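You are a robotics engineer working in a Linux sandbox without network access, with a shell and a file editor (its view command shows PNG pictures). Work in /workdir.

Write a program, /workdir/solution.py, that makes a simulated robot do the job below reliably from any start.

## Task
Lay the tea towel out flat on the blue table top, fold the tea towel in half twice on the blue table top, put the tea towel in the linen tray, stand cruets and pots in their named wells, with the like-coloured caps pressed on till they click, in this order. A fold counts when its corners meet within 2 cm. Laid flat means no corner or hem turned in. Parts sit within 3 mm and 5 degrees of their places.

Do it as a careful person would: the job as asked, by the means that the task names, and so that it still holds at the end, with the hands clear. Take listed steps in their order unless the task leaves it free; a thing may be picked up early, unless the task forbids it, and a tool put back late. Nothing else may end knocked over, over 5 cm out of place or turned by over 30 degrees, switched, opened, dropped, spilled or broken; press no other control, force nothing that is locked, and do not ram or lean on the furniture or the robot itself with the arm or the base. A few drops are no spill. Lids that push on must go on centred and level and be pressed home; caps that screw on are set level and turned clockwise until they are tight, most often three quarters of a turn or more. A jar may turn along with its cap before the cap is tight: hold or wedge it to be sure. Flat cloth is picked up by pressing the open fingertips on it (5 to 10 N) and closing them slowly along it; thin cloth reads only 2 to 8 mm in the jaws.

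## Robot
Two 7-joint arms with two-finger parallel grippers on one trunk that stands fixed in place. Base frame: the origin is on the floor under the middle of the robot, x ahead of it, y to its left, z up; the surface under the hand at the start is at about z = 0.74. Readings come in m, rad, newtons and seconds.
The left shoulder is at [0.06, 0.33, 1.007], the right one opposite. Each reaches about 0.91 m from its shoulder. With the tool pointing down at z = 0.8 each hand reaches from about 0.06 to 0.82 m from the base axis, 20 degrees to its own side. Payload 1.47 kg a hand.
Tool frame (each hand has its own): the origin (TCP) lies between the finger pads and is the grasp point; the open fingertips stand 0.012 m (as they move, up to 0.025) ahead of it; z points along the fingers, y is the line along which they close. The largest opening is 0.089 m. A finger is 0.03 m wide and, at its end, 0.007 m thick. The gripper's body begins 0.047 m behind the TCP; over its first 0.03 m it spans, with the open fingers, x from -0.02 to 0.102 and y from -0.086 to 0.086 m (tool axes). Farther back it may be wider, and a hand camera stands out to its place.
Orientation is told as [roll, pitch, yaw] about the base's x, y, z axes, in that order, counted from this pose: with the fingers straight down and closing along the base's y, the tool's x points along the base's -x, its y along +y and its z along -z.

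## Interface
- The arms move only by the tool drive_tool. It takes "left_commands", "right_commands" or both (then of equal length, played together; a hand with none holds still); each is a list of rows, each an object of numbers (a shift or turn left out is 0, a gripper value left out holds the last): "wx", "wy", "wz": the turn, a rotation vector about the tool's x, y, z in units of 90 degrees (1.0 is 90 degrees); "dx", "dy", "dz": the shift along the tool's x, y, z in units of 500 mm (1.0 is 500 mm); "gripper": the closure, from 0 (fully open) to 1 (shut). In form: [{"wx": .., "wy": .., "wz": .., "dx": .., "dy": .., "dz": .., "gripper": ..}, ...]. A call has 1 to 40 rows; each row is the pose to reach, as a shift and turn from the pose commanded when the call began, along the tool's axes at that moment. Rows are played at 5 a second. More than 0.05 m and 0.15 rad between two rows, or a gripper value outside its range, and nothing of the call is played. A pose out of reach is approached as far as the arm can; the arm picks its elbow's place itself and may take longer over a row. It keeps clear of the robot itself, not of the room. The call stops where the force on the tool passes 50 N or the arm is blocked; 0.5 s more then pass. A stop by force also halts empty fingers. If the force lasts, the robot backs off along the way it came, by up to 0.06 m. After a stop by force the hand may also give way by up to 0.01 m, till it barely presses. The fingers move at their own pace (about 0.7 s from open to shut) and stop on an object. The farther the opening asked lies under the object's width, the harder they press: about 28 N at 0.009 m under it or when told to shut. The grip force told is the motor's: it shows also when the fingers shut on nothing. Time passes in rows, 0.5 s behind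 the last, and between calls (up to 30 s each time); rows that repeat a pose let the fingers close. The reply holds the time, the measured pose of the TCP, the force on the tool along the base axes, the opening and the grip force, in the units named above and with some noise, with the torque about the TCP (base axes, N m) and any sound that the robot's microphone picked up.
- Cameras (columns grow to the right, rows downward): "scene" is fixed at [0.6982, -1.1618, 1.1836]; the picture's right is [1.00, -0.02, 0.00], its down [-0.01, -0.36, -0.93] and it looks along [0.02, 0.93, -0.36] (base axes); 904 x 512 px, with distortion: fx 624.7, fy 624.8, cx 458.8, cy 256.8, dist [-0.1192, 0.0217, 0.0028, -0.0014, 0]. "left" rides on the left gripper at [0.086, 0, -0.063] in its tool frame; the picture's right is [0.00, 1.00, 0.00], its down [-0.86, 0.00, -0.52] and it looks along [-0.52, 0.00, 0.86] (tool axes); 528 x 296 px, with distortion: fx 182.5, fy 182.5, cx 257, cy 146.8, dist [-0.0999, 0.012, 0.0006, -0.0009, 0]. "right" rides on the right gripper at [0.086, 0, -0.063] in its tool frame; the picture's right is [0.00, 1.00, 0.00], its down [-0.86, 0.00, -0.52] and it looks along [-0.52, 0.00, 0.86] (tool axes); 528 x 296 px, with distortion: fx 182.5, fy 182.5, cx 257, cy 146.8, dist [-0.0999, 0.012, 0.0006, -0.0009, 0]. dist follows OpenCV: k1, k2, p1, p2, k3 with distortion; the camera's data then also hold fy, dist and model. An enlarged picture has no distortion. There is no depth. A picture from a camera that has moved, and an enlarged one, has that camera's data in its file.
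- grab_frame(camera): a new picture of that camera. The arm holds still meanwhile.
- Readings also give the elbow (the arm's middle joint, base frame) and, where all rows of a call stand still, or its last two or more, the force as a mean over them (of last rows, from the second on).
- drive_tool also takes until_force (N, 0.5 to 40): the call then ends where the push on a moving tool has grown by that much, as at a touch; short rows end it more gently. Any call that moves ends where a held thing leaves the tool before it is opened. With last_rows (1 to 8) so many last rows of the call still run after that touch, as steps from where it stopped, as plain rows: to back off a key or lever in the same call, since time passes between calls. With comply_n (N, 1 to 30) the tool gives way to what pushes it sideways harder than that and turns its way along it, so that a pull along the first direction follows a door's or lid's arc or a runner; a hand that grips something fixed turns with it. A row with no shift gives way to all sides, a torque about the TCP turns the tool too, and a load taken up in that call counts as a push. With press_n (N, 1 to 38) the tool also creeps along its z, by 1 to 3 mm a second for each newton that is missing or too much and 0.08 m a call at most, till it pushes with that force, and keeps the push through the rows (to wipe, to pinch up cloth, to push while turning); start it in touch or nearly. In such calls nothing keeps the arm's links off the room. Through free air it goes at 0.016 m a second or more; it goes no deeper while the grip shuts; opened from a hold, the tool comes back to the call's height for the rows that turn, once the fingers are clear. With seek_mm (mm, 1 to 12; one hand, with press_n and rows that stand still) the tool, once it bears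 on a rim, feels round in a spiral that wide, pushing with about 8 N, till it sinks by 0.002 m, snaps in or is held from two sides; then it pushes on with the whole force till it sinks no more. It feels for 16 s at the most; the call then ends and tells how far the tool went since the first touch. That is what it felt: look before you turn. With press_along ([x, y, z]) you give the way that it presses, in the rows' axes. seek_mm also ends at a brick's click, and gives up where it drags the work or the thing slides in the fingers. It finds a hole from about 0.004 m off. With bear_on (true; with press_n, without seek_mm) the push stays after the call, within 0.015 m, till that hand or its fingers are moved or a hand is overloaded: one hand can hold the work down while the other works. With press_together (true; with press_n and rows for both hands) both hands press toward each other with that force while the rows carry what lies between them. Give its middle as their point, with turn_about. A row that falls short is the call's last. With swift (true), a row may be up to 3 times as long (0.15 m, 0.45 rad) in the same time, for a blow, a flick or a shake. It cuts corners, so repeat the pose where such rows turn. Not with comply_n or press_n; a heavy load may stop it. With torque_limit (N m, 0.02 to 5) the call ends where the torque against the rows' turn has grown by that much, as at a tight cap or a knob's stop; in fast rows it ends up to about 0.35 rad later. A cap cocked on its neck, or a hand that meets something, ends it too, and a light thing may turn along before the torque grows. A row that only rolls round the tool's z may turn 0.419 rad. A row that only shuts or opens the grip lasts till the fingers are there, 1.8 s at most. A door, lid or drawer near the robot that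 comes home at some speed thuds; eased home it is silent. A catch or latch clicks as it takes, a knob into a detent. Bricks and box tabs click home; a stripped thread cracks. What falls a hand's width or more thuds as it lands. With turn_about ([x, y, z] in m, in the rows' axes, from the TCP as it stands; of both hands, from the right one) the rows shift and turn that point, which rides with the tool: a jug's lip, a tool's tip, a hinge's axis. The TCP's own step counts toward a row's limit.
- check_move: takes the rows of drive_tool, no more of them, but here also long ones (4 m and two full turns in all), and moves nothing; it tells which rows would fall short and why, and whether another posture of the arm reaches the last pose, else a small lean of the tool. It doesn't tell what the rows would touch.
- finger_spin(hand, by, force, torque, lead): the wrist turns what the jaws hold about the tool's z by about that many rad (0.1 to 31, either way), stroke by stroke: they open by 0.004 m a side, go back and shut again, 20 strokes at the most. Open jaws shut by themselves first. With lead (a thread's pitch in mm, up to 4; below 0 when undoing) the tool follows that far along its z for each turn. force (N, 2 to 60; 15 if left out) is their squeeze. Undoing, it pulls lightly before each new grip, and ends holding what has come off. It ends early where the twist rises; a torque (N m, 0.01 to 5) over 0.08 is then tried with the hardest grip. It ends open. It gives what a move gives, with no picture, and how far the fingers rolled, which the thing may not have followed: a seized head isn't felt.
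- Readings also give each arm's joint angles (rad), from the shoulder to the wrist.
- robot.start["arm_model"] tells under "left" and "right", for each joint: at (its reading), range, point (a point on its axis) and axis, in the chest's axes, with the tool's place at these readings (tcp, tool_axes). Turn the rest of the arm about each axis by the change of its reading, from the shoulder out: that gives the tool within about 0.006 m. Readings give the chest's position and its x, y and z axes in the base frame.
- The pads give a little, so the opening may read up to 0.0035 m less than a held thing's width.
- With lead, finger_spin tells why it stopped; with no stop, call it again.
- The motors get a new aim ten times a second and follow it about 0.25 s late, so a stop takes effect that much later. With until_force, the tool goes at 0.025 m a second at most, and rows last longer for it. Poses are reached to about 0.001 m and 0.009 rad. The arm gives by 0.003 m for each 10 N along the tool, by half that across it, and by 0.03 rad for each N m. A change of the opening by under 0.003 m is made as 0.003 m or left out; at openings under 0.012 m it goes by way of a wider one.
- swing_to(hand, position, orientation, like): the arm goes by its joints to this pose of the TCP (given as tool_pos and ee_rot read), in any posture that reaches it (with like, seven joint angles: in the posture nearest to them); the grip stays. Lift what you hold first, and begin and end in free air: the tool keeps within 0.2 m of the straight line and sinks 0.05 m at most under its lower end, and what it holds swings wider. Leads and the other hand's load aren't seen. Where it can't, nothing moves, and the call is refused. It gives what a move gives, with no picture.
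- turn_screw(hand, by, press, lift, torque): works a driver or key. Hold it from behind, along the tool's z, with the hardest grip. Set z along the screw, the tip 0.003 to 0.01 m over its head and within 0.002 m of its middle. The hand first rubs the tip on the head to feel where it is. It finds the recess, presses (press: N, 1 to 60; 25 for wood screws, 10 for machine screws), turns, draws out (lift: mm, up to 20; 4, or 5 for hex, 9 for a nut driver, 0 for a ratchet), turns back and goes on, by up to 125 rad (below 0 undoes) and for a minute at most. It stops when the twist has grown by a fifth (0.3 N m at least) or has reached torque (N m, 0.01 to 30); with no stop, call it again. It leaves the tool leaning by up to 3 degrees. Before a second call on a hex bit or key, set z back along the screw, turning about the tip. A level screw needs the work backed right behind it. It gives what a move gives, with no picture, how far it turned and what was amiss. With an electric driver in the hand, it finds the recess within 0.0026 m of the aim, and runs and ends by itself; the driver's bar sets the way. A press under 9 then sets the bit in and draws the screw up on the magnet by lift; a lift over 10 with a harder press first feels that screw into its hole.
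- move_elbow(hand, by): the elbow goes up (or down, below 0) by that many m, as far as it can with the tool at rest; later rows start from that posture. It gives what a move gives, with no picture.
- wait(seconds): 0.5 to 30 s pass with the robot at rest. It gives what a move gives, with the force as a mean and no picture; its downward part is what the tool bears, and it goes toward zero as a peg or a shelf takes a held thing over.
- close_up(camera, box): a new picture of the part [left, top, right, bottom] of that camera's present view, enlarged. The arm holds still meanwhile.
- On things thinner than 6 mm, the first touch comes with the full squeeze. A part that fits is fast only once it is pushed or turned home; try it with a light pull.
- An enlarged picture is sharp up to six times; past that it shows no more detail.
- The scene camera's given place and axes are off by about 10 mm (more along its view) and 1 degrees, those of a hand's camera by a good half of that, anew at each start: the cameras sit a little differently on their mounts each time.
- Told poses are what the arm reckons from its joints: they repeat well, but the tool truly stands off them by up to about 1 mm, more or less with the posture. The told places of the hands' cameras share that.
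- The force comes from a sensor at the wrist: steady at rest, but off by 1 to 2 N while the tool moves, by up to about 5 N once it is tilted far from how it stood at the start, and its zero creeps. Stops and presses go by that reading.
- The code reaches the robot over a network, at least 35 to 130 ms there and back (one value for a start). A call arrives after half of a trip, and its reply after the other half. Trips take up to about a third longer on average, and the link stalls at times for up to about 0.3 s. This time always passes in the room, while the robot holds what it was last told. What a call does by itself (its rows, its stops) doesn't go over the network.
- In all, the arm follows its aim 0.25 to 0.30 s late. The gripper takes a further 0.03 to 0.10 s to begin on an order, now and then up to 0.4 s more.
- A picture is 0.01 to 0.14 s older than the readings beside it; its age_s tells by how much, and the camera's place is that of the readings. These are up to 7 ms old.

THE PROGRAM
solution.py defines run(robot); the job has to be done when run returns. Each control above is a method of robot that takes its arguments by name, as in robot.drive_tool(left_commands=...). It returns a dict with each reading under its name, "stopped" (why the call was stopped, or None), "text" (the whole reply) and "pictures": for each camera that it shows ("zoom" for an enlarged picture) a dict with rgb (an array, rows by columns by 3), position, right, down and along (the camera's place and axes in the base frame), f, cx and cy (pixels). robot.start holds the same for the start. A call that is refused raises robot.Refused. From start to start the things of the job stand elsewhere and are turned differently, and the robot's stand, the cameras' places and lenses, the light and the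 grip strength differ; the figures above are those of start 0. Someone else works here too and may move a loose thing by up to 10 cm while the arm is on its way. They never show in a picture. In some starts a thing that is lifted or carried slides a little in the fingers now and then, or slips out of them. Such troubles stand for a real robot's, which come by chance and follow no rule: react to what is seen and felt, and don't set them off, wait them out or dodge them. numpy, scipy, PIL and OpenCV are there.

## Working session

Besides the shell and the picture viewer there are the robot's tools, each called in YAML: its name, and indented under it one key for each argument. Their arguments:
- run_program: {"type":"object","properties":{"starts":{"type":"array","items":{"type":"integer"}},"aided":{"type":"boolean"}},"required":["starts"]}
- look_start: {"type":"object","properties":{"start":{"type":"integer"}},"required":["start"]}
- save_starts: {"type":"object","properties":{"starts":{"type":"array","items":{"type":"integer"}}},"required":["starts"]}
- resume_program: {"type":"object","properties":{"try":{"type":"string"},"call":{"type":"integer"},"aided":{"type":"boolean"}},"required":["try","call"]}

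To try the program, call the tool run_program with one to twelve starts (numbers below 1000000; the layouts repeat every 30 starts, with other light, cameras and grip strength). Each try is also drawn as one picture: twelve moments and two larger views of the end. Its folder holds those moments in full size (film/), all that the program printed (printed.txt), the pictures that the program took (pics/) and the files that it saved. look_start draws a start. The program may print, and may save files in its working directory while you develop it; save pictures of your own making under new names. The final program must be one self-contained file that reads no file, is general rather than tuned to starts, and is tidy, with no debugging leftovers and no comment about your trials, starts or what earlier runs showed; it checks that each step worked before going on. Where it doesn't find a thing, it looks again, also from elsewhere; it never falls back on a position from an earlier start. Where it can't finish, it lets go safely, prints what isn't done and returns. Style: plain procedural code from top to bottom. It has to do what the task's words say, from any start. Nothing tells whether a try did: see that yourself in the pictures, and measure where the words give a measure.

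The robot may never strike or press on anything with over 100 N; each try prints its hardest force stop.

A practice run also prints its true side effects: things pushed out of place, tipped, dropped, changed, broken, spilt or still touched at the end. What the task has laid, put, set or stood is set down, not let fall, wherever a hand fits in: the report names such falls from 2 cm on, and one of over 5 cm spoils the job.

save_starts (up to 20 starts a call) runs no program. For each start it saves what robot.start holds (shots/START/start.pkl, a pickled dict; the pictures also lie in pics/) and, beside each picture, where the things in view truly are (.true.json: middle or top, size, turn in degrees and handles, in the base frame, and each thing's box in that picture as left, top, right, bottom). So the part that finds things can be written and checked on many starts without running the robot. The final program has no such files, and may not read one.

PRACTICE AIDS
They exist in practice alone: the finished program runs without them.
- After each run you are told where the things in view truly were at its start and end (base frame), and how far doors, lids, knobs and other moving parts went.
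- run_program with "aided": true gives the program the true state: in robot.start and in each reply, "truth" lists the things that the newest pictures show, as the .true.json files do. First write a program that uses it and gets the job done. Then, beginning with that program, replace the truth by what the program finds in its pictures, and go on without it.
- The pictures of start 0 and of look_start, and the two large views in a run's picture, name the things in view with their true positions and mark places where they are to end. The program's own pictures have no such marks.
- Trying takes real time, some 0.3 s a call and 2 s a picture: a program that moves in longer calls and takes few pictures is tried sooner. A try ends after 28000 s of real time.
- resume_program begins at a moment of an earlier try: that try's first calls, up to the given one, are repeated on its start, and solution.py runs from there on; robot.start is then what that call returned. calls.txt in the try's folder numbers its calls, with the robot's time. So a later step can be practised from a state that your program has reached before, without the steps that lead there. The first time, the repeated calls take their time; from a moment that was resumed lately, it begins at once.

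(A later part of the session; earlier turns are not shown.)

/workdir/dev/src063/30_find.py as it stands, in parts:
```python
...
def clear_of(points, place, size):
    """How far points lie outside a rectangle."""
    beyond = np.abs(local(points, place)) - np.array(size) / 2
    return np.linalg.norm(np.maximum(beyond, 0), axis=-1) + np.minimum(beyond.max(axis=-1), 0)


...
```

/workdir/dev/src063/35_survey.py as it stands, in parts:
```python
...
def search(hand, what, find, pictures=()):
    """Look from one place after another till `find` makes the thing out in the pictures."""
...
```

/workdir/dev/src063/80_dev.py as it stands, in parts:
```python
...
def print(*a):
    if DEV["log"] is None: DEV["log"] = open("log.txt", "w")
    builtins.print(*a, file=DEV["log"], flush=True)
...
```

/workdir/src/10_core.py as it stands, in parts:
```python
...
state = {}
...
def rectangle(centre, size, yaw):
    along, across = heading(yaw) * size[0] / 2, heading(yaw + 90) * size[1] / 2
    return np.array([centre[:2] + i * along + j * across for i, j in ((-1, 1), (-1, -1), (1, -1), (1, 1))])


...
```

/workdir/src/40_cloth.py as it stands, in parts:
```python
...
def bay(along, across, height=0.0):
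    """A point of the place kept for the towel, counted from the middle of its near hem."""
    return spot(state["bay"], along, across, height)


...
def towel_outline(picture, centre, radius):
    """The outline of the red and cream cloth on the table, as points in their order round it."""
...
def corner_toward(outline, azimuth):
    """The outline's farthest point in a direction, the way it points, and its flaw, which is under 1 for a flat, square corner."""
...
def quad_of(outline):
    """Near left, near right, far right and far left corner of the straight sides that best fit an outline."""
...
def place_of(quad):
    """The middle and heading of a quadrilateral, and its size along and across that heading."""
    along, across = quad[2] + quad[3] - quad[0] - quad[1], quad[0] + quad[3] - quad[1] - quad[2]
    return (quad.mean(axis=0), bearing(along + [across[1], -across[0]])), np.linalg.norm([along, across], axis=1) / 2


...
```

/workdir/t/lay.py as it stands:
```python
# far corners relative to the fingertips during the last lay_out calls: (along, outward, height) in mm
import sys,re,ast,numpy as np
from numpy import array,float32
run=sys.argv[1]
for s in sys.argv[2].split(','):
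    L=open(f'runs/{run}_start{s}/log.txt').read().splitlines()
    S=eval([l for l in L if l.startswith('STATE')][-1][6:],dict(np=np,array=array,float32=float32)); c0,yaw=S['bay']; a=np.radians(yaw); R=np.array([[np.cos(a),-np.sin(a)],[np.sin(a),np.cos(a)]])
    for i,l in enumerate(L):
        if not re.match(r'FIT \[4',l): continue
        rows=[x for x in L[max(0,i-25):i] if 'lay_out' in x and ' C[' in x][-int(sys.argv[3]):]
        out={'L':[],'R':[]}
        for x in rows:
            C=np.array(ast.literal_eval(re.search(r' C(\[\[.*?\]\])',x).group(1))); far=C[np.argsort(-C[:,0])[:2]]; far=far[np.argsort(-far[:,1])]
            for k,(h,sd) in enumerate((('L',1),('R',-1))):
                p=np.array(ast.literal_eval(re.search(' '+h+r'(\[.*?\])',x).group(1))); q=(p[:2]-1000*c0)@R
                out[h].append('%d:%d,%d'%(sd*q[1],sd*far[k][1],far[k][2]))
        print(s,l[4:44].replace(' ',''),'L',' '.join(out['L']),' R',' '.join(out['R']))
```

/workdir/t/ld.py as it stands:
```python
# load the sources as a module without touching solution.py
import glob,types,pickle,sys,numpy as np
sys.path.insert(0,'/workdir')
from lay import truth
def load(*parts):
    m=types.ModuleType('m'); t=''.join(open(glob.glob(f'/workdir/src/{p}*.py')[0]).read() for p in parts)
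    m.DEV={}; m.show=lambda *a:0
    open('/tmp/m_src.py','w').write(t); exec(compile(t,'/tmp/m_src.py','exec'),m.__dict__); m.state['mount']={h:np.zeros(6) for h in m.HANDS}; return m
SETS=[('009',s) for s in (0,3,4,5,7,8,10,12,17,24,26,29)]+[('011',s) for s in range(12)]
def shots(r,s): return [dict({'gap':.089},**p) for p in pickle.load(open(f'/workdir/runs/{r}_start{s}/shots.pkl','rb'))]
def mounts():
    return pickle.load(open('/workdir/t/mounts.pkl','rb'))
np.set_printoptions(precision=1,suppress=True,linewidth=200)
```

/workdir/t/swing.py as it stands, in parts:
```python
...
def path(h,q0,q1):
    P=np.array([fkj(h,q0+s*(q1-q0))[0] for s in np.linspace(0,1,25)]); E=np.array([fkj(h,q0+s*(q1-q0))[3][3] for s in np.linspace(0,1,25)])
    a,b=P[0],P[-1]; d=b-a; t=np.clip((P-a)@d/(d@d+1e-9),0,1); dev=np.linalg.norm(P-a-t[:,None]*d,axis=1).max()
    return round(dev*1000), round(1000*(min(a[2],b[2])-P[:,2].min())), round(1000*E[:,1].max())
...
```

```bash
cd /workdir && cat > t/flatq.py <<'EOF'
import sys,glob,pickle,numpy as np,re,builtins
sys.path.insert(0,'t')
from ld import load
m=load('10','20','30','35','40'); m.print=lambda *a:0; m.mismatch=lambda:0
rows=[]
for f in sorted(glob.glob('runs/063*/shots.pkl')+glob.glob('runs/057*/shots.pkl')+glob.glob('runs/056*/shots.pkl')):
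    log=open(f.replace('shots.pkl','log.txt')).read()
    st=re.search(r"^STATE (.*)",log,re.M)
    if not st: continue
    S=eval(st.group(1),{'array':lambda x,dtype=None:np.array(x),'np':np,'float32':np.float32}); m.state.update(S)
    for p in pickle.load(open(f,'rb')):
        if p.get('tag')!='top': continue
        t=next(t for t in p['truth'] if t['name']=='tea towel')
        if t['lies_open']<0.8: continue
        m.state.update(blue=p['blue'],bay=p['bay'],table=p['table'],mount=p['mount'])
        try: o=m.towel_outline(p,m.bay(0.24,0),0.43); q=m.quad_of(o)
        except Exception as e: print(f,e); continue
        c=np.array(t['own_corners']); place,size=m.place_of(q)
        gaps=np.linalg.norm(o[:,None]-m.rectangle(place[0],(m.TOWEL_LENGTH,m.TOWEL_WIDTH),place[1]),axis=-1).min(axis=0)
        qg=np.linalg.norm(o[:,None]-q,axis=-1).min(axis=0)
        fl=[m.corner_toward(o,place[1]+a)[2] for a in (135,-135,-45,45)]
        tc=np.array([c[np.argmin(np.linalg.norm(c[:,:2]-k,axis=1))] for k in q])
        td=np.linalg.norm(tc[:,:2]-q,axis=1); dev=np.abs(m.clear_of(o,place,(m.TOWEL_LENGTH,m.TOWEL_WIDTH))).max()
        I=lambda x:np.round(np.array(x)*1000).astype(int)
        rows.append((gaps.max(),f[5:16],p['n'],'gaps',I(gaps),'dev',I(dev),'quad',I(qg),'flaw',np.round(fl,1),'true',I(td),'z',I(tc[:,2]-.74),t['lies_open']))
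for r in sorted(rows,key=lambda r:r[0]):
    if r[0]<0.04: print(*r[1:])
EOF
python3 t/flatq.py
```

```text
063_start64 130 gaps [ 8 10  9 10] dev 8 quad [2 4 6 3] flaw [0.8 0.9 0.6 0.7] true [2 7 5 2] z [3 1 1 1] 0.99
063_start78 190 gaps [11  6  9  8] dev 10 quad [2 3 4 4] flaw [0.6 0.6 0.9 0.7] true [ 6  3  4 10] z [3 7 3 1] 0.97
063_start66 158 gaps [10 11  7 11] dev 10 quad [4 4 3 3] flaw [0.9 0.7 0.9 0.8] true [5 2 3 2] z [1 3 1 1] 0.97
063_start60 143 gaps [10  7 11  7] dev 9 quad [3 2 4 2] flaw [0.7 1.  1.5 0.5] true [1 7 3 2] z [1 4 1 1] 0.98
057_start16 364 gaps [ 4 10  9 12] dev 12 quad [6 3 2 1] flaw [0.7 0.6 1.1 0.9] true [2 1 1 3] z [1 1 1 3] 0.97
063_start62 125 gaps [ 8  9  9 12] dev 10 quad [1 7 5 2] flaw [0.6 0.8 0.7 1.1] true [ 5  5  4 11] z [9 1 1 1] 0.98
063_start78 380 gaps [ 6  7  4 12] dev 11 quad [1 5 1 8] flaw [0.7 0.5 0.7 0.8] true [ 2  3  5 13] z [7 2 7 1] 0.99
063_start65 167 gaps [11  8 13  6] dev 10 quad [3 5 7 2] flaw [0.6 0.9 1.  0.6] true [5 1 3 4] z [1 1 1 1] 0.99
057_start15 415 gaps [12  9 13  5] dev 11 quad [7 4 3 1] flaw [1.  1.  0.9 0.9] true [1 1 7 6] z [1 1 1 1] 0.99
056_start13 173 gaps [ 7 11 13 13] dev 13 quad [5 5 4 0] flaw [0.9 0.7 1.2 1.1] true [2 2 2 3] z [1 1 1 5] 0.97
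056_start20 163 gaps [ 7  8 13 10] dev 10 quad [4 5 4 4] flaw [0.7 0.7 1.2 1. ] true [4 1 4 3] z [1 1 1 1] 0.99
057_start26 171 gaps [ 8  5 13 10] dev 16 quad [3 4 4 1] flaw [0.4 1.1 1.5 1.1] true [3 2 8 3] z [3 4 1 1] 0.98
063_start67 278 gaps [ 9 13  6 13] dev 13 quad [8 2 4 3] flaw [0.8 0.9 0.7 0.7] true [5 2 2 2] z [2 6 1 1] 0.98
063_start69 166 gaps [11  5 13  8] dev 12 quad [2 4 6 2] flaw [0.4 0.8 0.9 0.4] true [1 4 3 2] z [5 7 1 1] 0.98
056_start26 325 gaps [ 9  7 13 14] dev 14 quad [6 3 1 4] flaw [0.6 0.6 1.5 1.6] true [4 2 5 8] z [1 1 1 1] 0.98
063_start63 167 gaps [12  7 14  8] dev 11 quad [4 3 7 3] flaw [0.4 0.7 1.3 0.7] true [3 8 4 4] z [1 4 1 1] 0.99
057_start20 198 gaps [ 6  5 14  7] dev 12 quad [3 5 5 3] flaw [0.7 0.9 1.6 0.9] true [6 4 4 0] z [5 1 1 1] 0.97
057_start12 203 gaps [ 9  6 15  6] dev 14 quad [4 4 7 3] flaw [0.6 0.8 1.2 0.8] true [ 7  5  7 10] z [1 4 1 1] 0.99
056_start7/ 187 gaps [ 7 13  9 16] dev 15 quad [6 7 2 3] flaw [0.9 1.3 1.3 1.7] true [ 5  3  4 12] z [3 1 1 9] 0.98
057_start12 359 gaps [10  8 16  6] dev 13 quad [3 8 4 3] flaw [0.6 0.9 0.7 1.1] true [ 7  9  2 11] z [1 1 1 4] 0.98
057_start19 183 gaps [ 4  6 16  5] dev 15 quad [1 8 7 2] flaw [0.3 0.9 1.2 0.9] true [4 5 2 5] z [8 3 1 1] 0.98
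056_start16 164 gaps [12  5 16  8] dev 22 quad [4 7 5 1] flaw [0.7 0.5 1.2 3.3] true [1 2 2 3] z [1 1 1 1] 0.98
057_start19 381 gaps [ 7  8 16  8] dev 14 quad [5 8 8 1] flaw [0.4 0.6 1.2 0.8] true [6 5 3 4] z [1 5 1 1] 0.97
057_start14 137 gaps [ 5 12  8 17] dev 14 quad [4 7 1 3] flaw [0.6 0.9 0.9 2. ] true [3 5 7 8] z [4 2 1 2] 0.98
056_start15 197 gaps [ 9  5 17  8] dev 15 quad [4 4 5 1] flaw [0.4 1.  1.3 1.1] true [2 2 5 5] z [1 3 1 1] 0.97
057_start15 204 gaps [ 9  6 17  5] dev 12 quad [4 3 8 1] flaw [0.5 1.  1.1 1.1] true [3 2 4 6] z [1 4 1 1] 0.99
057_start14 313 gaps [ 6 10 11 17] dev 17 quad [8 3 2 2] flaw [0.7 1.  1.  1.3] true [5 6 4 2] z [1 1 1 1] 0.97
063_start61 111 gaps [10 14 12 17] dev 14 quad [4 5 7 2] flaw [0.9 0.7 1.2 0.7] true [ 2  3  4 10] z [2 6 2 1] 0.98
056_start12 426 gaps [13  9 18 13] dev 17 quad [7 5 3 0] flaw [0.9 0.6 1.3 1.8] true [ 7  4  7 11] z [1 1 1 3] 0.97
057_start16 165 gaps [13  8 18 13] dev 17 quad [ 8 10  7  4] flaw [0.6 1.  0.9 1.4] true [7 3 5 2] z [1 1 2 1] 0.98
057_start26 334 gaps [ 8  9 19 12] dev 20 quad [ 4 10  8  2] flaw [1.1 1.2 1.2 1.4] true [3 1 7 6] z [6 2 1 1] 0.96
056_start14 162 gaps [ 3 11 10 20] dev 16 quad [3 6 2 8] flaw [0.7 1.  0.9 1.7] true [3 5 5 7] z [6 1 1 1] 0.99
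063_start68 295 gaps [21 10 12 16] dev 17 quad [16  7  6  0] flaw [1.8 0.6 0.7 1.2] true [25  4  4 17] z [20  1  2  5] 0.96
056_start17 168 gaps [ 9  8 21 12] dev 20 quad [1 6 3 3] flaw [0.4 0.7 1.5 1. ] true [ 1  7 16  7] z [5 3 1 1] 0.98
057_start17 170 gaps [11  6 21  7] dev 18 quad [4 6 8 4] flaw [1.  0.8 1.3 0.8] true [3 4 9 3] z [3 2 2 1] 0.99
056_start12 214 gaps [11  9 22 22] dev 29 quad [5 5 5 5] flaw [0.5 1.1 1.5 2.7] true [ 7  6 12  0] z [1 8 1 1] 0.96
057_start18 374 gaps [ 9  7 20 26] dev 30 quad [ 5 10  3  8] flaw [0.6 0.8 0.8 1. ] true [ 7  2  2 33] z [6 1 2 1] 0.94
057_start29 215 gaps [ 9  5 26 20] dev 24 quad [4 7 3 1] flaw [0.5 0.9 1.7 1.4] true [7 6 7 4] z [1 4 1 1] 0.94
057_start13 212 gaps [ 7 10 27 18] dev 31 quad [7 6 7 5] flaw [0.9 1.2 1.1 0.9] true [ 3  2 23  1] z [1 1 1 1] 0.95
057_start7/ 311 gaps [ 8 16 18 29] dev 25 quad [ 9  8  6 12] flaw [0.9 0.7 2.2 1. ] true [ 7  3  8 19] z [1 1 1 1] 0.95
057_start13 296 gaps [ 9 15 16 29] dev 34 quad [11  3  4 10] flaw [0.4 0.7 1.6 2.1] true [ 9  3 15 16] z [2 1 1 1] 0.95
057_start18 192 gaps [10 10 31 12] dev 36 quad [ 5 18  5  2] flaw [0.5 0.6 1.  0.9] true [2 7 5 4] z [1 4 3 1] 0.96
057_start18 277 gaps [ 9  8 16 32] dev 32 quad [ 6  7  1 17] flaw [1.  0.7 1.3 1.9] true [ 3  1  4 44] z [1 1 1 1] 0.96
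056_start26 242 gaps [ 5  7 21 32] dev 35 quad [ 4  5  3 15] flaw [0.3 1.1 1.3 1.4] true [ 4  3  7 18] z [1 8 1 5] 0.95
056_start20 287 gaps [ 8  7 23 33] dev 37 quad [ 8  8  3 12] flaw [0.8 0.6 1.2 2.1] true [ 3  4  5 12] z [1 1 1 3] 0.95
```

```bash
cd /workdir; wc -l src/*.py; cat src/10_core.py
```

```text
   294 src/10_core.py
   103 src/20_see.py
   303 src/30_find.py
   101 src/35_survey.py
   486 src/40_cloth.py
   222 src/45_fold.py
   410 src/50_items.py
    33 src/60_run.py
    68 src/80_dev.py
    55 src/90_exp.py
    20 src/91_res.py
    17 src/93_slip.py
    21 src/94_probe.py
  2133 total
"""Spread, fold and put away the tea towel, then fill the cruet stand and cap the cruets."""
import itertools
import math

import cv2
import numpy as np
from scipy import ndimage
from scipy.optimize import least_squares
from scipy.spatial.transform import Rotation

HANDS = ("left", "right")
SIDE = {"left": 1, "right": -1}
OTHER = {"left": "right", "right": "left"}
SHOULDER = {"left": np.array([0.06, 0.33, 1.007]), "right": np.array([0.06, -0.33, 1.007])}
REST = {"left": [0.42, 0.3, 1.12], "right": [0.37, -0.52, 1.12]}
REST_POSTURE = [0, -0.3, 0, 1.9, 0, 1.3, 0]
UP = np.array([0.0, 0.0, 1.0])
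CIRCLE = np.array([(math.cos(angle), math.sin(angle)) for angle in np.radians(np.arange(0, 360, 20))])
TOOL_DOWN = np.diag([-1.0, 1.0, -1.0])
CAMERA_IN_TOOL = np.array([0.086, 0.0, -0.063])
CAMERA_PITCH = 31.1
FINGERTIP = 0.025
FULL_GAP = 0.089
TABLE_Z = 0.74
SAFE_HEIGHT = 0.135

state = {}


class Trouble(Exception):
    """A step did not go as planned."""


class Slipped(Trouble):
    """What a hand held has left it."""


# ---------------------------------------------------------------- geometry

def unit(vector):
    return np.asarray(vector, float) / (np.linalg.norm(vector) + 1e-12)


def heading(degrees):
    return np.array([math.cos(math.radians(degrees)), math.sin(math.radians(degrees))])


def bearing(vector):
    return math.degrees(math.atan2(vector[1], vector[0]))


def wrap(degrees, period=360):
    return (degrees + period / 2) % period - period / 2


def above(point, height):
    """The point at this height over the table top."""
    return np.array([point[0], point[1], TABLE_Z + height])


def distance(a, b):
    return float(np.linalg.norm(np.asarray(a)[:2] - np.asarray(b)[:2]))


def rectangle(centre, size, yaw):
    along, across = heading(yaw) * size[0] / 2, heading(yaw + 90) * size[1] / 2
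    return np.array([centre[:2] + i * along + j * across for i, j in ((-1, 1), (-1, -1), (1, -1), (1, 1))])


def separation(first, second):
    """The gap between two convex outlines; below zero where they overlap."""
    gaps = []
    for one, two in ((first, second), (second, first)):
        for a, b in zip(one, np.roll(one, -1, axis=0)):
            if distance(a, b) > 1e-9:
                normal = unit([b[1] - a[1], a[0] - b[0]])
                normal *= np.sign(normal @ (a - one.mean(axis=0)))
                gaps.append(((two - a) @ normal).min())
    return max(gaps)


def lean(tilt, toward):
    """The turn that swings downward fingers by `tilt` toward an azimuth."""
    return Rotation.from_rotvec(np.append(heading(toward - 90), 0) * math.radians(tilt)).as_matrix()


def about_z(degrees):
    return Rotation.from_euler("z", degrees, degrees=True).as_matrix()


def attitude(azimuth, tilt=0.0):
    """Tool axes with the camera on the side `azimuth` and the fingers leaning that way by `tilt`."""
    return lean(tilt, azimuth) @ about_z(azimuth + 180) @ TOOL_DOWN


def camera_side(axes):
    """The azimuth of the hand's camera once the lean is taken out."""
    return bearing(Rotation.align_vectors([[0, 0, -1.0]], [axes[:, 2]])[0].apply(axes[:, 0]))


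def outward(hand, point):
    return bearing(np.asarray(point)[:2] - SHOULDER[hand][:2])


def wrist_offset(hand, pose):
    """From the shoulder to the wrist, for a pose of the tool."""
    along = pose[1][:, 2]
    offset = pose[0] - 0.247 * along - SHOULDER[hand]
    return offset - 0.076 * unit(offset - along * (offset @ along))


def too_far(hand, pose, limit=0.615):
    return np.linalg.norm(wrist_offset(hand, pose)) > limit


def too_near(hand, pose):
    offset = wrist_offset(hand, pose)
    return offset[:2] @ heading(outward(hand, pose[0])) < 0.19 - max(0.0, offset[2] - 0.15) / 2


def tip_pose(hand, tip, azimuth, tilt=0, level=False):
    """The pose with the shut fingertips at `tip`, leaning outward by `tilt` or as far as the reach asks.

    With `level` both fingertips stay equally high."""
    toward = outward(hand, tip)
    if level:
        toward = azimuth if abs(wrap(azimuth - toward)) <= 90 else azimuth + 180

    def leaning(angle):
        axes = lean(angle, toward) @ attitude(azimuth)
        return np.asarray(tip) - FINGERTIP * axes[:, 2], axes

    def stretch(angle):
        return np.linalg.norm(wrist_offset(hand, leaning(angle)))

    while too_far(hand, leaning(tilt)) and tilt < 85 and stretch(tilt + 1) < stretch(tilt) - 0.0004:
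        tilt += 1
    while too_near(hand, leaning(tilt)) and tilt > -25:
        tilt -= 1
    return leaning(tilt)


def raised(pose, height):
    return pose[0] + [0, 0, height], pose[1]


# ---------------------------------------------------------------- moving

def call(control, **arguments):
    """Use a control that moves or waits, and keep its readings."""
    try:
        state["reading"] = getattr(state["robot"], control)(**arguments)
    except state["robot"].Refused as refusal:
        raise Trouble(f"{control} was refused ({refusal})") from None
    return state["reading"]


def pose_of(hand):
    reading = state["reading"]
    axes = Rotation.from_euler("xyz", reading[hand + "_ee_rot"]).as_matrix() @ TOOL_DOWN
    return np.array(reading[hand + "_tool_pos"], float), axes


def tip_of(hand):
    position, axes = pose_of(hand)
    return position + FINGERTIP * axes[:, 2]


def azimuth_of(hand):
    return camera_side(pose_of(hand)[1])


def gap_of(hand):
    return state["reading"][hand + "_finger_gap"]


def closure(gap):
    return float(np.clip(1 - gap / FULL_GAP, 0, 1))


def row_to(origin, pose, gap=None):
    shift = origin[1].T @ (pose[0] - origin[0]) / 0.5
    turn = Rotation.from_matrix(origin[1].T @ pose[1]).as_rotvec() / (math.pi / 2)
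    row = dict(zip(("dx", "dy", "dz", "wx", "wy", "wz"), map(float, np.append(shift, turn))))
    if gap is not None:
        row["gripper"] = closure(gap)
    return row


def between(a, b, share):
    """A pose on the way from one to another; the camera never swings round past the robot's side."""
    spin = camera_side(b[1]) - camera_side(a[1])
    turn = Rotation.from_matrix((about_z(spin) @ a[1]).T @ b[1]).as_rotvec()
    return a[0] + share * (b[0] - a[0]), about_z(share * spin) @ a[1] @ Rotation.from_rotvec(share * turn).as_matrix()


def rows_needed(a, b, step):
    turns = [between(a, b, share)[1] for share in np.linspace(0, 1, 4)]
    turn = 3 * max(Rotation.from_matrix(one.T @ two).magnitude() for one, two in zip(turns, turns[1:]))
    return max(np.linalg.norm(b[0] - a[0]) / step, turn / 0.135, 1e-6)


def play(rows, **options):
    """Play rows, given for each hand as a list of (pose, gap)."""
    return call("drive_tool", **{hand + "_commands": [row_to(pose_of(hand), *row) for row in hand_rows]
                                 for hand, hand_rows in rows.items()}, **options)


def travel(ways, step=0.045, gap=None, **options):
    """Move smoothly through the poses that `ways` lists for each hand; true where a touch ended the move."""
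    ways = {hand: [pose_of(hand)] + list(way) for hand, way in ways.items()}
    legs = max(len(way) for way in ways.values()) - 1
    ways = {hand: way + [way[-1]] * (legs + 1 - len(way)) for hand, way in ways.items()}
    marks = np.cumsum([0] + [max(rows_needed(way[i], way[i + 1], step) for way in ways.values()) for i in range(legs)])
    pace = np.concatenate([[0.5], np.ones(max(0, math.ceil(marks[-1] - 1.25))), [0.5, 0.25]])
    if marks[-1] < 0.5:
        pace = np.ones(1)
    stations = np.interp(np.cumsum(pace) / pace.sum() * marks[-1], marks, np.arange(legs + 1))
    for first in range(0, len(stations), 40):
        rows = {hand: [] for hand in ways}
        for station in stations[first:first + 40]:
            leg = min(int(station), legs - 1)
            for hand, way in ways.items():
                rows[hand].append((between(way[leg], way[leg + 1], station - leg), gap))
        stopped = play(rows, **options)["stopped"]
        if stopped and "until_force" in options and "as much as was asked" in stopped:
            return True
        if stopped:
            raise (Slipped if "left the tool" in stopped else Trouble)(stopped)
        for hand in ways:
            if np.linalg.norm(pose_of(hand)[0] - rows[hand][-1][0][0]) > 0.015:
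                raise Trouble(f"the {hand} hand did not get where it was sent")
    return False


def carry(routes, **options):
    """Lead the fingertips along straight legs; `routes` lists (tip, azimuth) for each hand."""
    routes = {hand: [(tip_of(hand), azimuth_of(hand))] + list(route) for hand, route in routes.items()}
    ways = {hand: [] for hand in routes}
    for leg in range(max(len(route) for route in routes.values()) - 1):
        ends = {hand: (route[min(leg, len(route) - 1)], route[min(leg + 1, len(route) - 1)])
                for hand, route in routes.items()}
        pieces = 1 + int(max(np.linalg.norm(b[0] - a[0]) / 0.12 + abs(b[1] - a[1]) / 90 for a, b in ends.values()))
        for share in np.arange(1, pieces + 1) / pieces:
            for hand, (a, b) in ends.items():
                ways[hand].append(tip_pose(hand, a[0] + share * (b[0] - a[0]), a[1] + share * (b[1] - a[1])))
    return travel(ways, **options)


def fly(poses, gap=None):
    """Take each hand to its pose, over the top of everything on the table."""
    def high(pose):
        return raised(pose, max(0.0, TABLE_Z + SAFE_HEIGHT - pose[0][2] - FINGERTIP * pose[1][2, 2]))

    rise(poses, SAFE_HEIGHT)
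    travel({hand: [high(pose), pose] for hand, pose in poses.items()}, gap=gap)


def set_gap(hands, gap):
    call("drive_tool", **{hand + "_commands": [{"gripper": closure(gap)}] for hand in hands})


def rise(hands, height):
    """Lift the hands straight up till their fingertips are at least this high."""
    poses = {hand: raised(pose_of(hand), TABLE_Z + height - tip_of(hand)[2])
             for hand in hands if tip_of(hand)[2] < TABLE_Z + height - 0.01}
    if poses:
        travel({hand: [tip_pose(hand, above(tip_of(hand), height), azimuth_of(hand)) if too_far(hand, pose) else pose]
                for hand, pose in poses.items()})


def swing(hand, pose, posture, splits=2):
    """Go through free air to a pose, with the arm's joints as near these angles as they can be; by stages if need be."""
    rise([hand], 0.2)
    try:
        reply = call("swing_to", hand=hand, position=list(map(float, pose[0])), like=list(map(float, posture)),
                     orientation=Rotation.from_matrix(pose[1] @ TOOL_DOWN).as_euler("xyz").tolist())
    except Trouble:
        if not splits:
            raise
        print("SPLIT")  #dev
        halfway = np.add(state["reading"][hand + "_joint angles"], posture) / 2
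        swing(hand, raised(between(pose_of(hand), pose, 0.5), 0.03), halfway, splits - 1)
        return swing(hand, pose, posture, splits - 1)
    if reply["stopped"]:
        raise Trouble(reply["stopped"])


def rest(hand):
    """Take an empty hand out of the way, with the arm in the posture that reaches all over the table."""
    if np.linalg.norm(pose_of(hand)[0] - REST[hand]) > 0.01:
        swing(hand, (REST[hand], attitude(0, 5)), REST_POSTURE)
```

```bash
cd /workdir; cat src/45_fold.py; cat src/60_run.py
```

```text
# ---------------------------------------------------------------- the towel: folding it and putting it away

HALVED = np.array([TOWEL_LENGTH / 2, TOWEL_WIDTH])
QUARTERED = np.array([TOWEL_WIDTH / 2, TOWEL_LENGTH / 2])
OVERHANG = 0.012
HEM_HELD, HEM_SPAN = 0.018, 0.154
SCOOP_LEAN = 18
SCOOP_WAY = [(-0.008, -0.022), (-0.003, -0.02), (-0.0015, -0.014), (-0.001, -0.005), (0.001, 0.003), (0.005, 0.01), (0.011, 0.017)]
SCOOP_POSTURE = [-0.7, -0.3, 1.75, 2.6, 0.0, 0.3, 2.4]
CROSS_POSTURE = [-0.9, -0.2, 0.0, 1.9, 0.0, 1.2, 0.7]


def fold_by_middle(outline):
    """Pinch the flat towel across its middle, lift it so that its halves hang together, and lay it down again."""
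    half, span, yaw = TOWEL_LENGTH / 2, TOWEL_WIDTH - 0.07, state["bay"][1]
    left, right = [np.mean([corner_toward(outline, yaw + angle * SIDE[hand])[0] for angle in (45, 135)], axis=0) for hand in HANDS]
    place = (left + right) / 2 + 0.001 * heading(yaw), bearing(left - right) - 90
    if pinch({hand: (spot(place, 0, SIDE[hand] * span / 2), place[1] + 90 * SIDE[hand]) for hand in HANDS}, 0.044, 8):
        raise Trouble("the towel's middle could not be pinched")
    print("GRIP", [gap_of(hand) for hand in HANDS])  #dev
    span = distance(tip_of("left"), tip_of("right")) - 0.003
    trail(span, [(-half / 4, half + 0.015)], place=place, step=0.03)
    edge, azimuths = along_bay(state["table"][0][0]), {hand: yaw + 90 * SIDE[hand] for hand in HANDS}
    trail(span, [(edge - 0.05, half + 0.015), (edge - 0.05, half - 0.06)], azimuths, step=0.04)
    trail(span, [(half - 0.08, 0.05), (half - 0.01, 0.012)], azimuths, step=0.025)
    open_ahead(HANDS, 0.05 * heading(yaw), 0.06)


def drag(ways):
    """Move the folded towel under shut fingertips; `ways` lists their (point, azimuth), row by row, for each hand."""
    fly({hand: touch_pose(hand, *way[0], 0.04) for hand, way in ways.items()}, gap=0.0)
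    travel({hand: [touch_pose(hand, *way[0], 0.005)] for hand, way in ways.items()}, step=0.02)
    play({hand: [(touch_pose(hand, *station, 0.005 + 0.0001 * (i % 2)), None) for i, station in enumerate(way[:1] * 6 + way + way[-1:])]
          for hand, way in ways.items()}, press_n=4)
    rise(ways, SAFE_HEIGHT)


def roomy_centre(ahead, wish, points):
    """The centre this far ahead, and as near `wish` aside as may be, about which these points stay clear of everything."""
    return max((np.array([ahead, aside]) for aside in np.arange(-0.2, 0.15, 0.005)),
               key=lambda centre: min(room_for(points + [*centre, 0], []), 0.015) - 0.05 * abs(centre[1] - wish))


def give_quarter_turn(outline, turn):
    """Turn the folded towel to the left (1) or to the right (-1), and bring it near the table's edge; gives its new outline."""
    place, size = place_of(quad_of(outline))
    size, ahead = size[::-1], state["table"][0][0] + size[1] / 2 + 0.025
    swept = [above((along, across), height) for along in np.linspace(-size[0] / 2 - 0.04, size[0] / 2, 12)
             for across, height in ((size[1] / 2, 0), (-size[1] / 2, 0), (-0.2, 0.085))]
    places = np.array([(*place[0], place[1] - 90 * turn),
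                       (*roomy_centre(ahead, place[0][1], ring(np.zeros(2), np.hypot(*size) / 2)), 3 * turn),
                       (*roomy_centre(ahead, 0, np.array(swept)), 3 * turn)])
    marks = np.cumsum([0] + [max(distance(a, b) / 0.012, abs(b[2] - a[2]) / 4.3, 1) for a, b in zip(places, places[1:])])
    way = np.array([np.interp(np.linspace(0, marks[-1], min(33, 3 + int(marks[-1]))), marks, values) for values in places.T]).T
    drag({hand: [(spot((station[:2], station[2]), turn * SIDE[hand] * (0.05 - size[0] / 2), SIDE[hand] * (size[1] / 2 - 0.04)),
                  station[2] + 30 * turn + 40 * SIDE[hand]) for station in way] for hand in HANDS})
    return look_down_on(places[-1, :2], size[0] / 2 + 0.1)


def reach_of(outline, aside):
    """How far ahead the cloth begins and ends on a line this far aside."""
    ahead = outline[np.abs(outline[:, 1] - aside) < 0.015, 0]
    if len(ahead) == 0:
        raise Trouble("the towel is not where it was slid")
    return np.array([ahead.min(), ahead.max()])


def pull_over_edge(outline, offsets):
    """Draw the towel back till its near side overhangs the edge, each hand this far from that side's middle; gives its corners."""
    quad = quad_of(outline)
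    lengths = {hand: np.ptp(reach_of(outline, quad[:2, 1].mean() + offset)) for hand, offset in offsets.items()}
    asides = {hand: quad[:2, 1].mean() + offset for hand, offset in offsets.items()}
    hems = {hand: reach_of(outline, aside)[0] for hand, aside in asides.items()}
    for attempt in range(3):
        goal = state["table"][0][0] - OVERHANG
        rows = min(33, 3 + int(max(abs(hem - goal) for hem in hems.values()) / 0.01))
        drag({hand: [(np.array([ahead + 0.05, asides[hand]]), 90 * SIDE[hand]) for ahead in np.linspace(hem, goal, rows)]
              for hand, hem in hems.items()})
        length = max(lengths.values())
        outline = look_down_on(np.array([goal + length / 2 + 0.02, quad[:2, 1].mean()]), length / 2 + 0.1)
        quad = quad_of(outline)
        asides = {hand: quad[:2, 1].mean() + offset for hand, offset in offsets.items()}
        hems = {hand: reach_of(outline, aside)[1] - lengths[hand] for hand, aside in asides.items()}
        print("OVERHANG", [round(1000 * (state["table"][0][0] - hem), 1) for hem in hems.values()], lengths, asides, state["table"][0][0]); mismatch()  #dev
        if all(abs(hem - goal) < 0.0085 + 0.002 * attempt for hem in hems.values()):
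            return quad
    raise Trouble("the towel could not be drawn over the table's edge")


def hem_pose(hand, tip, azimuth, slant, tilt=0):
    """The pose for a hem that lies across, leaning to the left by `slant`, and forward by `tilt` or as far as the reach asks."""
    axes = lean(tilt, 0) @ lean(slant, 90) @ attitude(azimuth)
    pose = tip - FINGERTIP * axes[:, 2], axes
    return hem_pose(hand, tip, azimuth, slant, tilt + 2) if too_far(hand, pose, 0.595) and tilt < 40 else pose


def scoop(grips, slant=0.0):
    """Raise the overhanging side on one finger of each hand, at its (aside, azimuth), and close the jaws on all the layers."""
    wide = 0.088

    def pose(hand, ahead, height, gap=wide):
        """With the lower fingertip at this height, and this far ahead of the table's edge."""
        aside, azimuth = grips[hand]
        position, axes = hem_pose(hand, above((state["table"][0][0] + ahead, aside), height), azimuth, slant, SCOOP_LEAN)
        return position + axes @ [0, np.sign(azimuth) * gap / 2, 0.013 * (gap / FULL_GAP) ** 3.8], axes

    for hand in grips:
        swing(hand, pose(hand, 0, 0.15), SCOOP_POSTURE if len(grips) == 2 else CROSS_POSTURE)
    travel({hand: [pose(hand, -OVERHANG - 0.012, 0.01), pose(hand, -OVERHANG - 0.01, -0.021)] for hand in grips}, step=0.03, gap=wide)
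    way = [(*station, wide) for station in SCOOP_WAY] + [(SCOOP_WAY[-1][0], 0.018, gap) for gap in np.linspace(wide, 0, 18)]
    play({hand: [(pose(hand, *station), station[2]) for station in way] for hand in grips})
    set_gap(list(grips), 0.0)
    print("GRIP", [gap_of(hand) for hand in grips]); peek([state["table"][0][0] + 0.03, min(grips.values())[0] - 0.03], 50)  #dev
    check_holds(*grips)


def far_corner(hand, expected):
    """Where the far corner on a hand's side lies, now that the towel has been stirred."""
    picture = enlargement(hand, ring(expected, 0.08))
    DEV["shots"].append(dict(picture, tag="arc", truth=DEV["truth"]))  #dev
    corner = corner_toward(towel_outline(picture, expected, 0.1), 45 * SIDE[hand])[0]
    print("FAR", hand, np.round(1000 * (corner - expected), 1))  #dev
    return corner if distance(corner, expected) < 0.03 else expected


def fold_by_hem(quad):
    """Take the halved towel by its overhanging side and lay that on its far side.

    Off the middle of the table the hands lean sideways, or the nearer arm would meet its own shoulder."""
    middle = quad[:2, 1].mean() - np.clip(quad[:2, 1].mean(), -0.012, 0.012)

    def lead(origin, stations, step):
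        travel({hand: [hem_pose(hand, spot(origin, along, SIDE[hand] * HEM_SPAN / 2, height), 90 * SIDE[hand], 100 * middle)
                       for along, height in stations] for hand in HANDS}, step=step)
        check_holds(*HANDS)

    scoop({hand: (middle + SIDE[hand] * HEM_SPAN / 2, 90 * SIDE[hand]) for hand in HANDS}, 100 * middle)
    lead((np.array([state["table"][0][0], middle]), place_of(quad)[0][1]), [(0.07, 0.083), (0.14, 0.13)], 0.025)
    left, right = far_corner("left", quad[3]), far_corner("right", quad[2])
    yaw = bearing(left - right) - 90
    print("AIM", yaw, middle - quad[1, 1])  #dev
    lead((spot((right, yaw), -HEM_HELD, middle - quad[1, 1])[:2], yaw), [(-0.078, 0.097), (-0.03, 0.052), (-0.007, 0.02)], 0.02)
    peek(right - [0.07, 0], 70)  #dev
    open_ahead(HANDS, 0.05 * heading(yaw), 0.04)


def tucked_posture(inward, azimuth):
    """Joint angles that keep the left elbow in line with its shoulder, and off a wall beside it, with the hand turned inward."""
    return np.radians([0, -40, 0.7 * inward, 130, 0.45 * inward, 85, azimuth + 0.5 * inward])


def put_in_tray(quad):
    """Take the packet by its overhanging hems, turn it about, and draw it over the rim into the tray."""
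    offset, length = -0.022, QUARTERED[1] - HEM_HELD
    grip = np.array([state["table"][0][0], quad[:2, 1].mean() + offset]), place_of(quad)[0][1]

    def over_rim(along, height):
        return spot(state["tray"], along - TRAY_SIZE[0] / 2, -offset, height), state["tray"][1] + 90

    scoop({"left": (grip[0][1], -90)})
    carry({"left": [(spot(grip, share * length / 2, 0, share * (length + 0.07)), -90) for share in (0.4, 1)]}, step=0.03)
    tip, azimuth = over_rim(-0.05, length + 0.07)
    swing("left", tip_pose("left", tip, azimuth), tucked_posture(-outward("left", tip), azimuth))
    check_holds("left")
    seen = find_tray([snapshot("left")])
    print("TRAY", state["tray"], seen)  #dev
    if seen and distance(seen[0], state["tray"][0]) > 0.035:
        state["tray"] = seen
    stations = [(length - outside) * heading(slope) + [0, TRAY_HEIGHT]
                for slope, outside in ((108, 0.04), (70, 0.04), (45, 0.04), (20, 0.028), (2, 0.004))] + [(length + 0.031, 0.022)]
    carry({"left": [over_rim(*station) for station in stations]}, step=0.022)
    check_holds("left")
    peek(state["tray"][0], 90)  #dev
    open_ahead(["left"], 0.022 * heading(state["tray"][1]), 0.03)


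def confirm_in_tray():
    locate_tray()
    picture = enlargement("left", ring(state["tray"][0], 0.22))
    DEV["shots"].append(dict(picture, tag="tray", truth=DEV["truth"]))  #dev
    outline = towel_outline(picture, state["tray"][0], 0.3)
    print("TRAY", state["tray"], clear_of(outline, state["tray"], TRAY_SIZE).max())  #dev
    if clear_of(outline, state["tray"], TRAY_SIZE).max() > 0:
        raise Trouble("the towel is not wholly in the tray")
    confirm(outline, QUARTERED, 0.018, 0.018, "the towel has come undone in the tray")


def put_towel_away(outline):
    """Spread the towel, fold it twice and lay it in the tray; where a step fails, begin again."""
    for attempt in range(8):
        try:
            if attempt:
                outline = regain_towel()
            print("STAGE flatten")  #dev
            spread_towel(HANDS[1 - attempt % 2], outline)
            outline = look_down_on(bay(0.24, 0), 0.33)
            confirm(outline, (TOWEL_LENGTH, TOWEL_WIDTH), 0.025, 0.024, "the towel does not lie flat")
            print("STAGE fold1")  #dev
            fold_by_middle(outline)
            outline = look_down_on(bay(0.14, 0), 0.26)
            confirm(outline, HALVED, (0.008, 0.011), 0.018, "the corners of the first fold do not meet")
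            print("STAGE fold2")  #dev
            sides = {hand: SIDE[hand] * HEM_SPAN / 2 for hand in HANDS}
            quad = pull_over_edge(give_quarter_turn(outline, 1), sides)
            fold_by_hem(quad)
            outline = look_down_on(quad.mean(axis=0) + [0.07, 0], 0.22)
            confirm(outline, QUARTERED, (0.011, 0.015), 0.016, "the corners of the second fold do not meet")
            print("STAGE tray")  #dev
            outline = give_quarter_turn(outline, -1)
            rest("right")
            locate_tray()
            quad = pull_over_edge(outline, {"left": -0.015})
            rest("right")
            put_in_tray(quad)
            return confirm_in_tray()
        except Trouble as trouble:
            print(f"Beginning the towel again: {trouble}.")
            peek()  #dev
            if time.time() - DEV["t0"] > DEV.get("limit", 1e9): raise Trouble("late")  #dev
    raise Trouble("the towel could not be folded and put away")




# ---------------------------------------------------------------- the job

def do_job():
    for hand in ("right", "left"):
        rest(hand)
    survey()
    plan_bay()
    outline = find_towel()
    state["heap"] = outline[::4]
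    make_room()
    state["heap"] = []
    DEV["cloth"] = 1; print("STATE", repr({k: state[k] for k in ("mount", "bay", "table", "tray", "stand", "blue", "things")}).replace("\n", ""))  #dev
    put_towel_away(outline)
    DEV["cloth"] = 0; print("STAGE items")  #dev
    state["done"].append("tea towel")
    if DEV["noitems"]: return  #dev
    fill_stand()


def run(robot):
    robot = dev_start(robot)  #dev
    state.update(robot=robot, reading=robot.start, mount={hand: np.zeros(6) for hand in HANDS},
                 things={}, heap=[], wells=None, done=[], taken=None)
    for step in (do_job, put_down):
        try:
            step()
        except Trouble as trouble:
            print(f"Stopped: {trouble}.")
    missing = [name for name in ("tea towel", *SHAPE) if name not in state["done"]]
    print("Not done: " + ", ".join(missing) + "." if missing else "The job is done.")
    dev_end()  #dev
```

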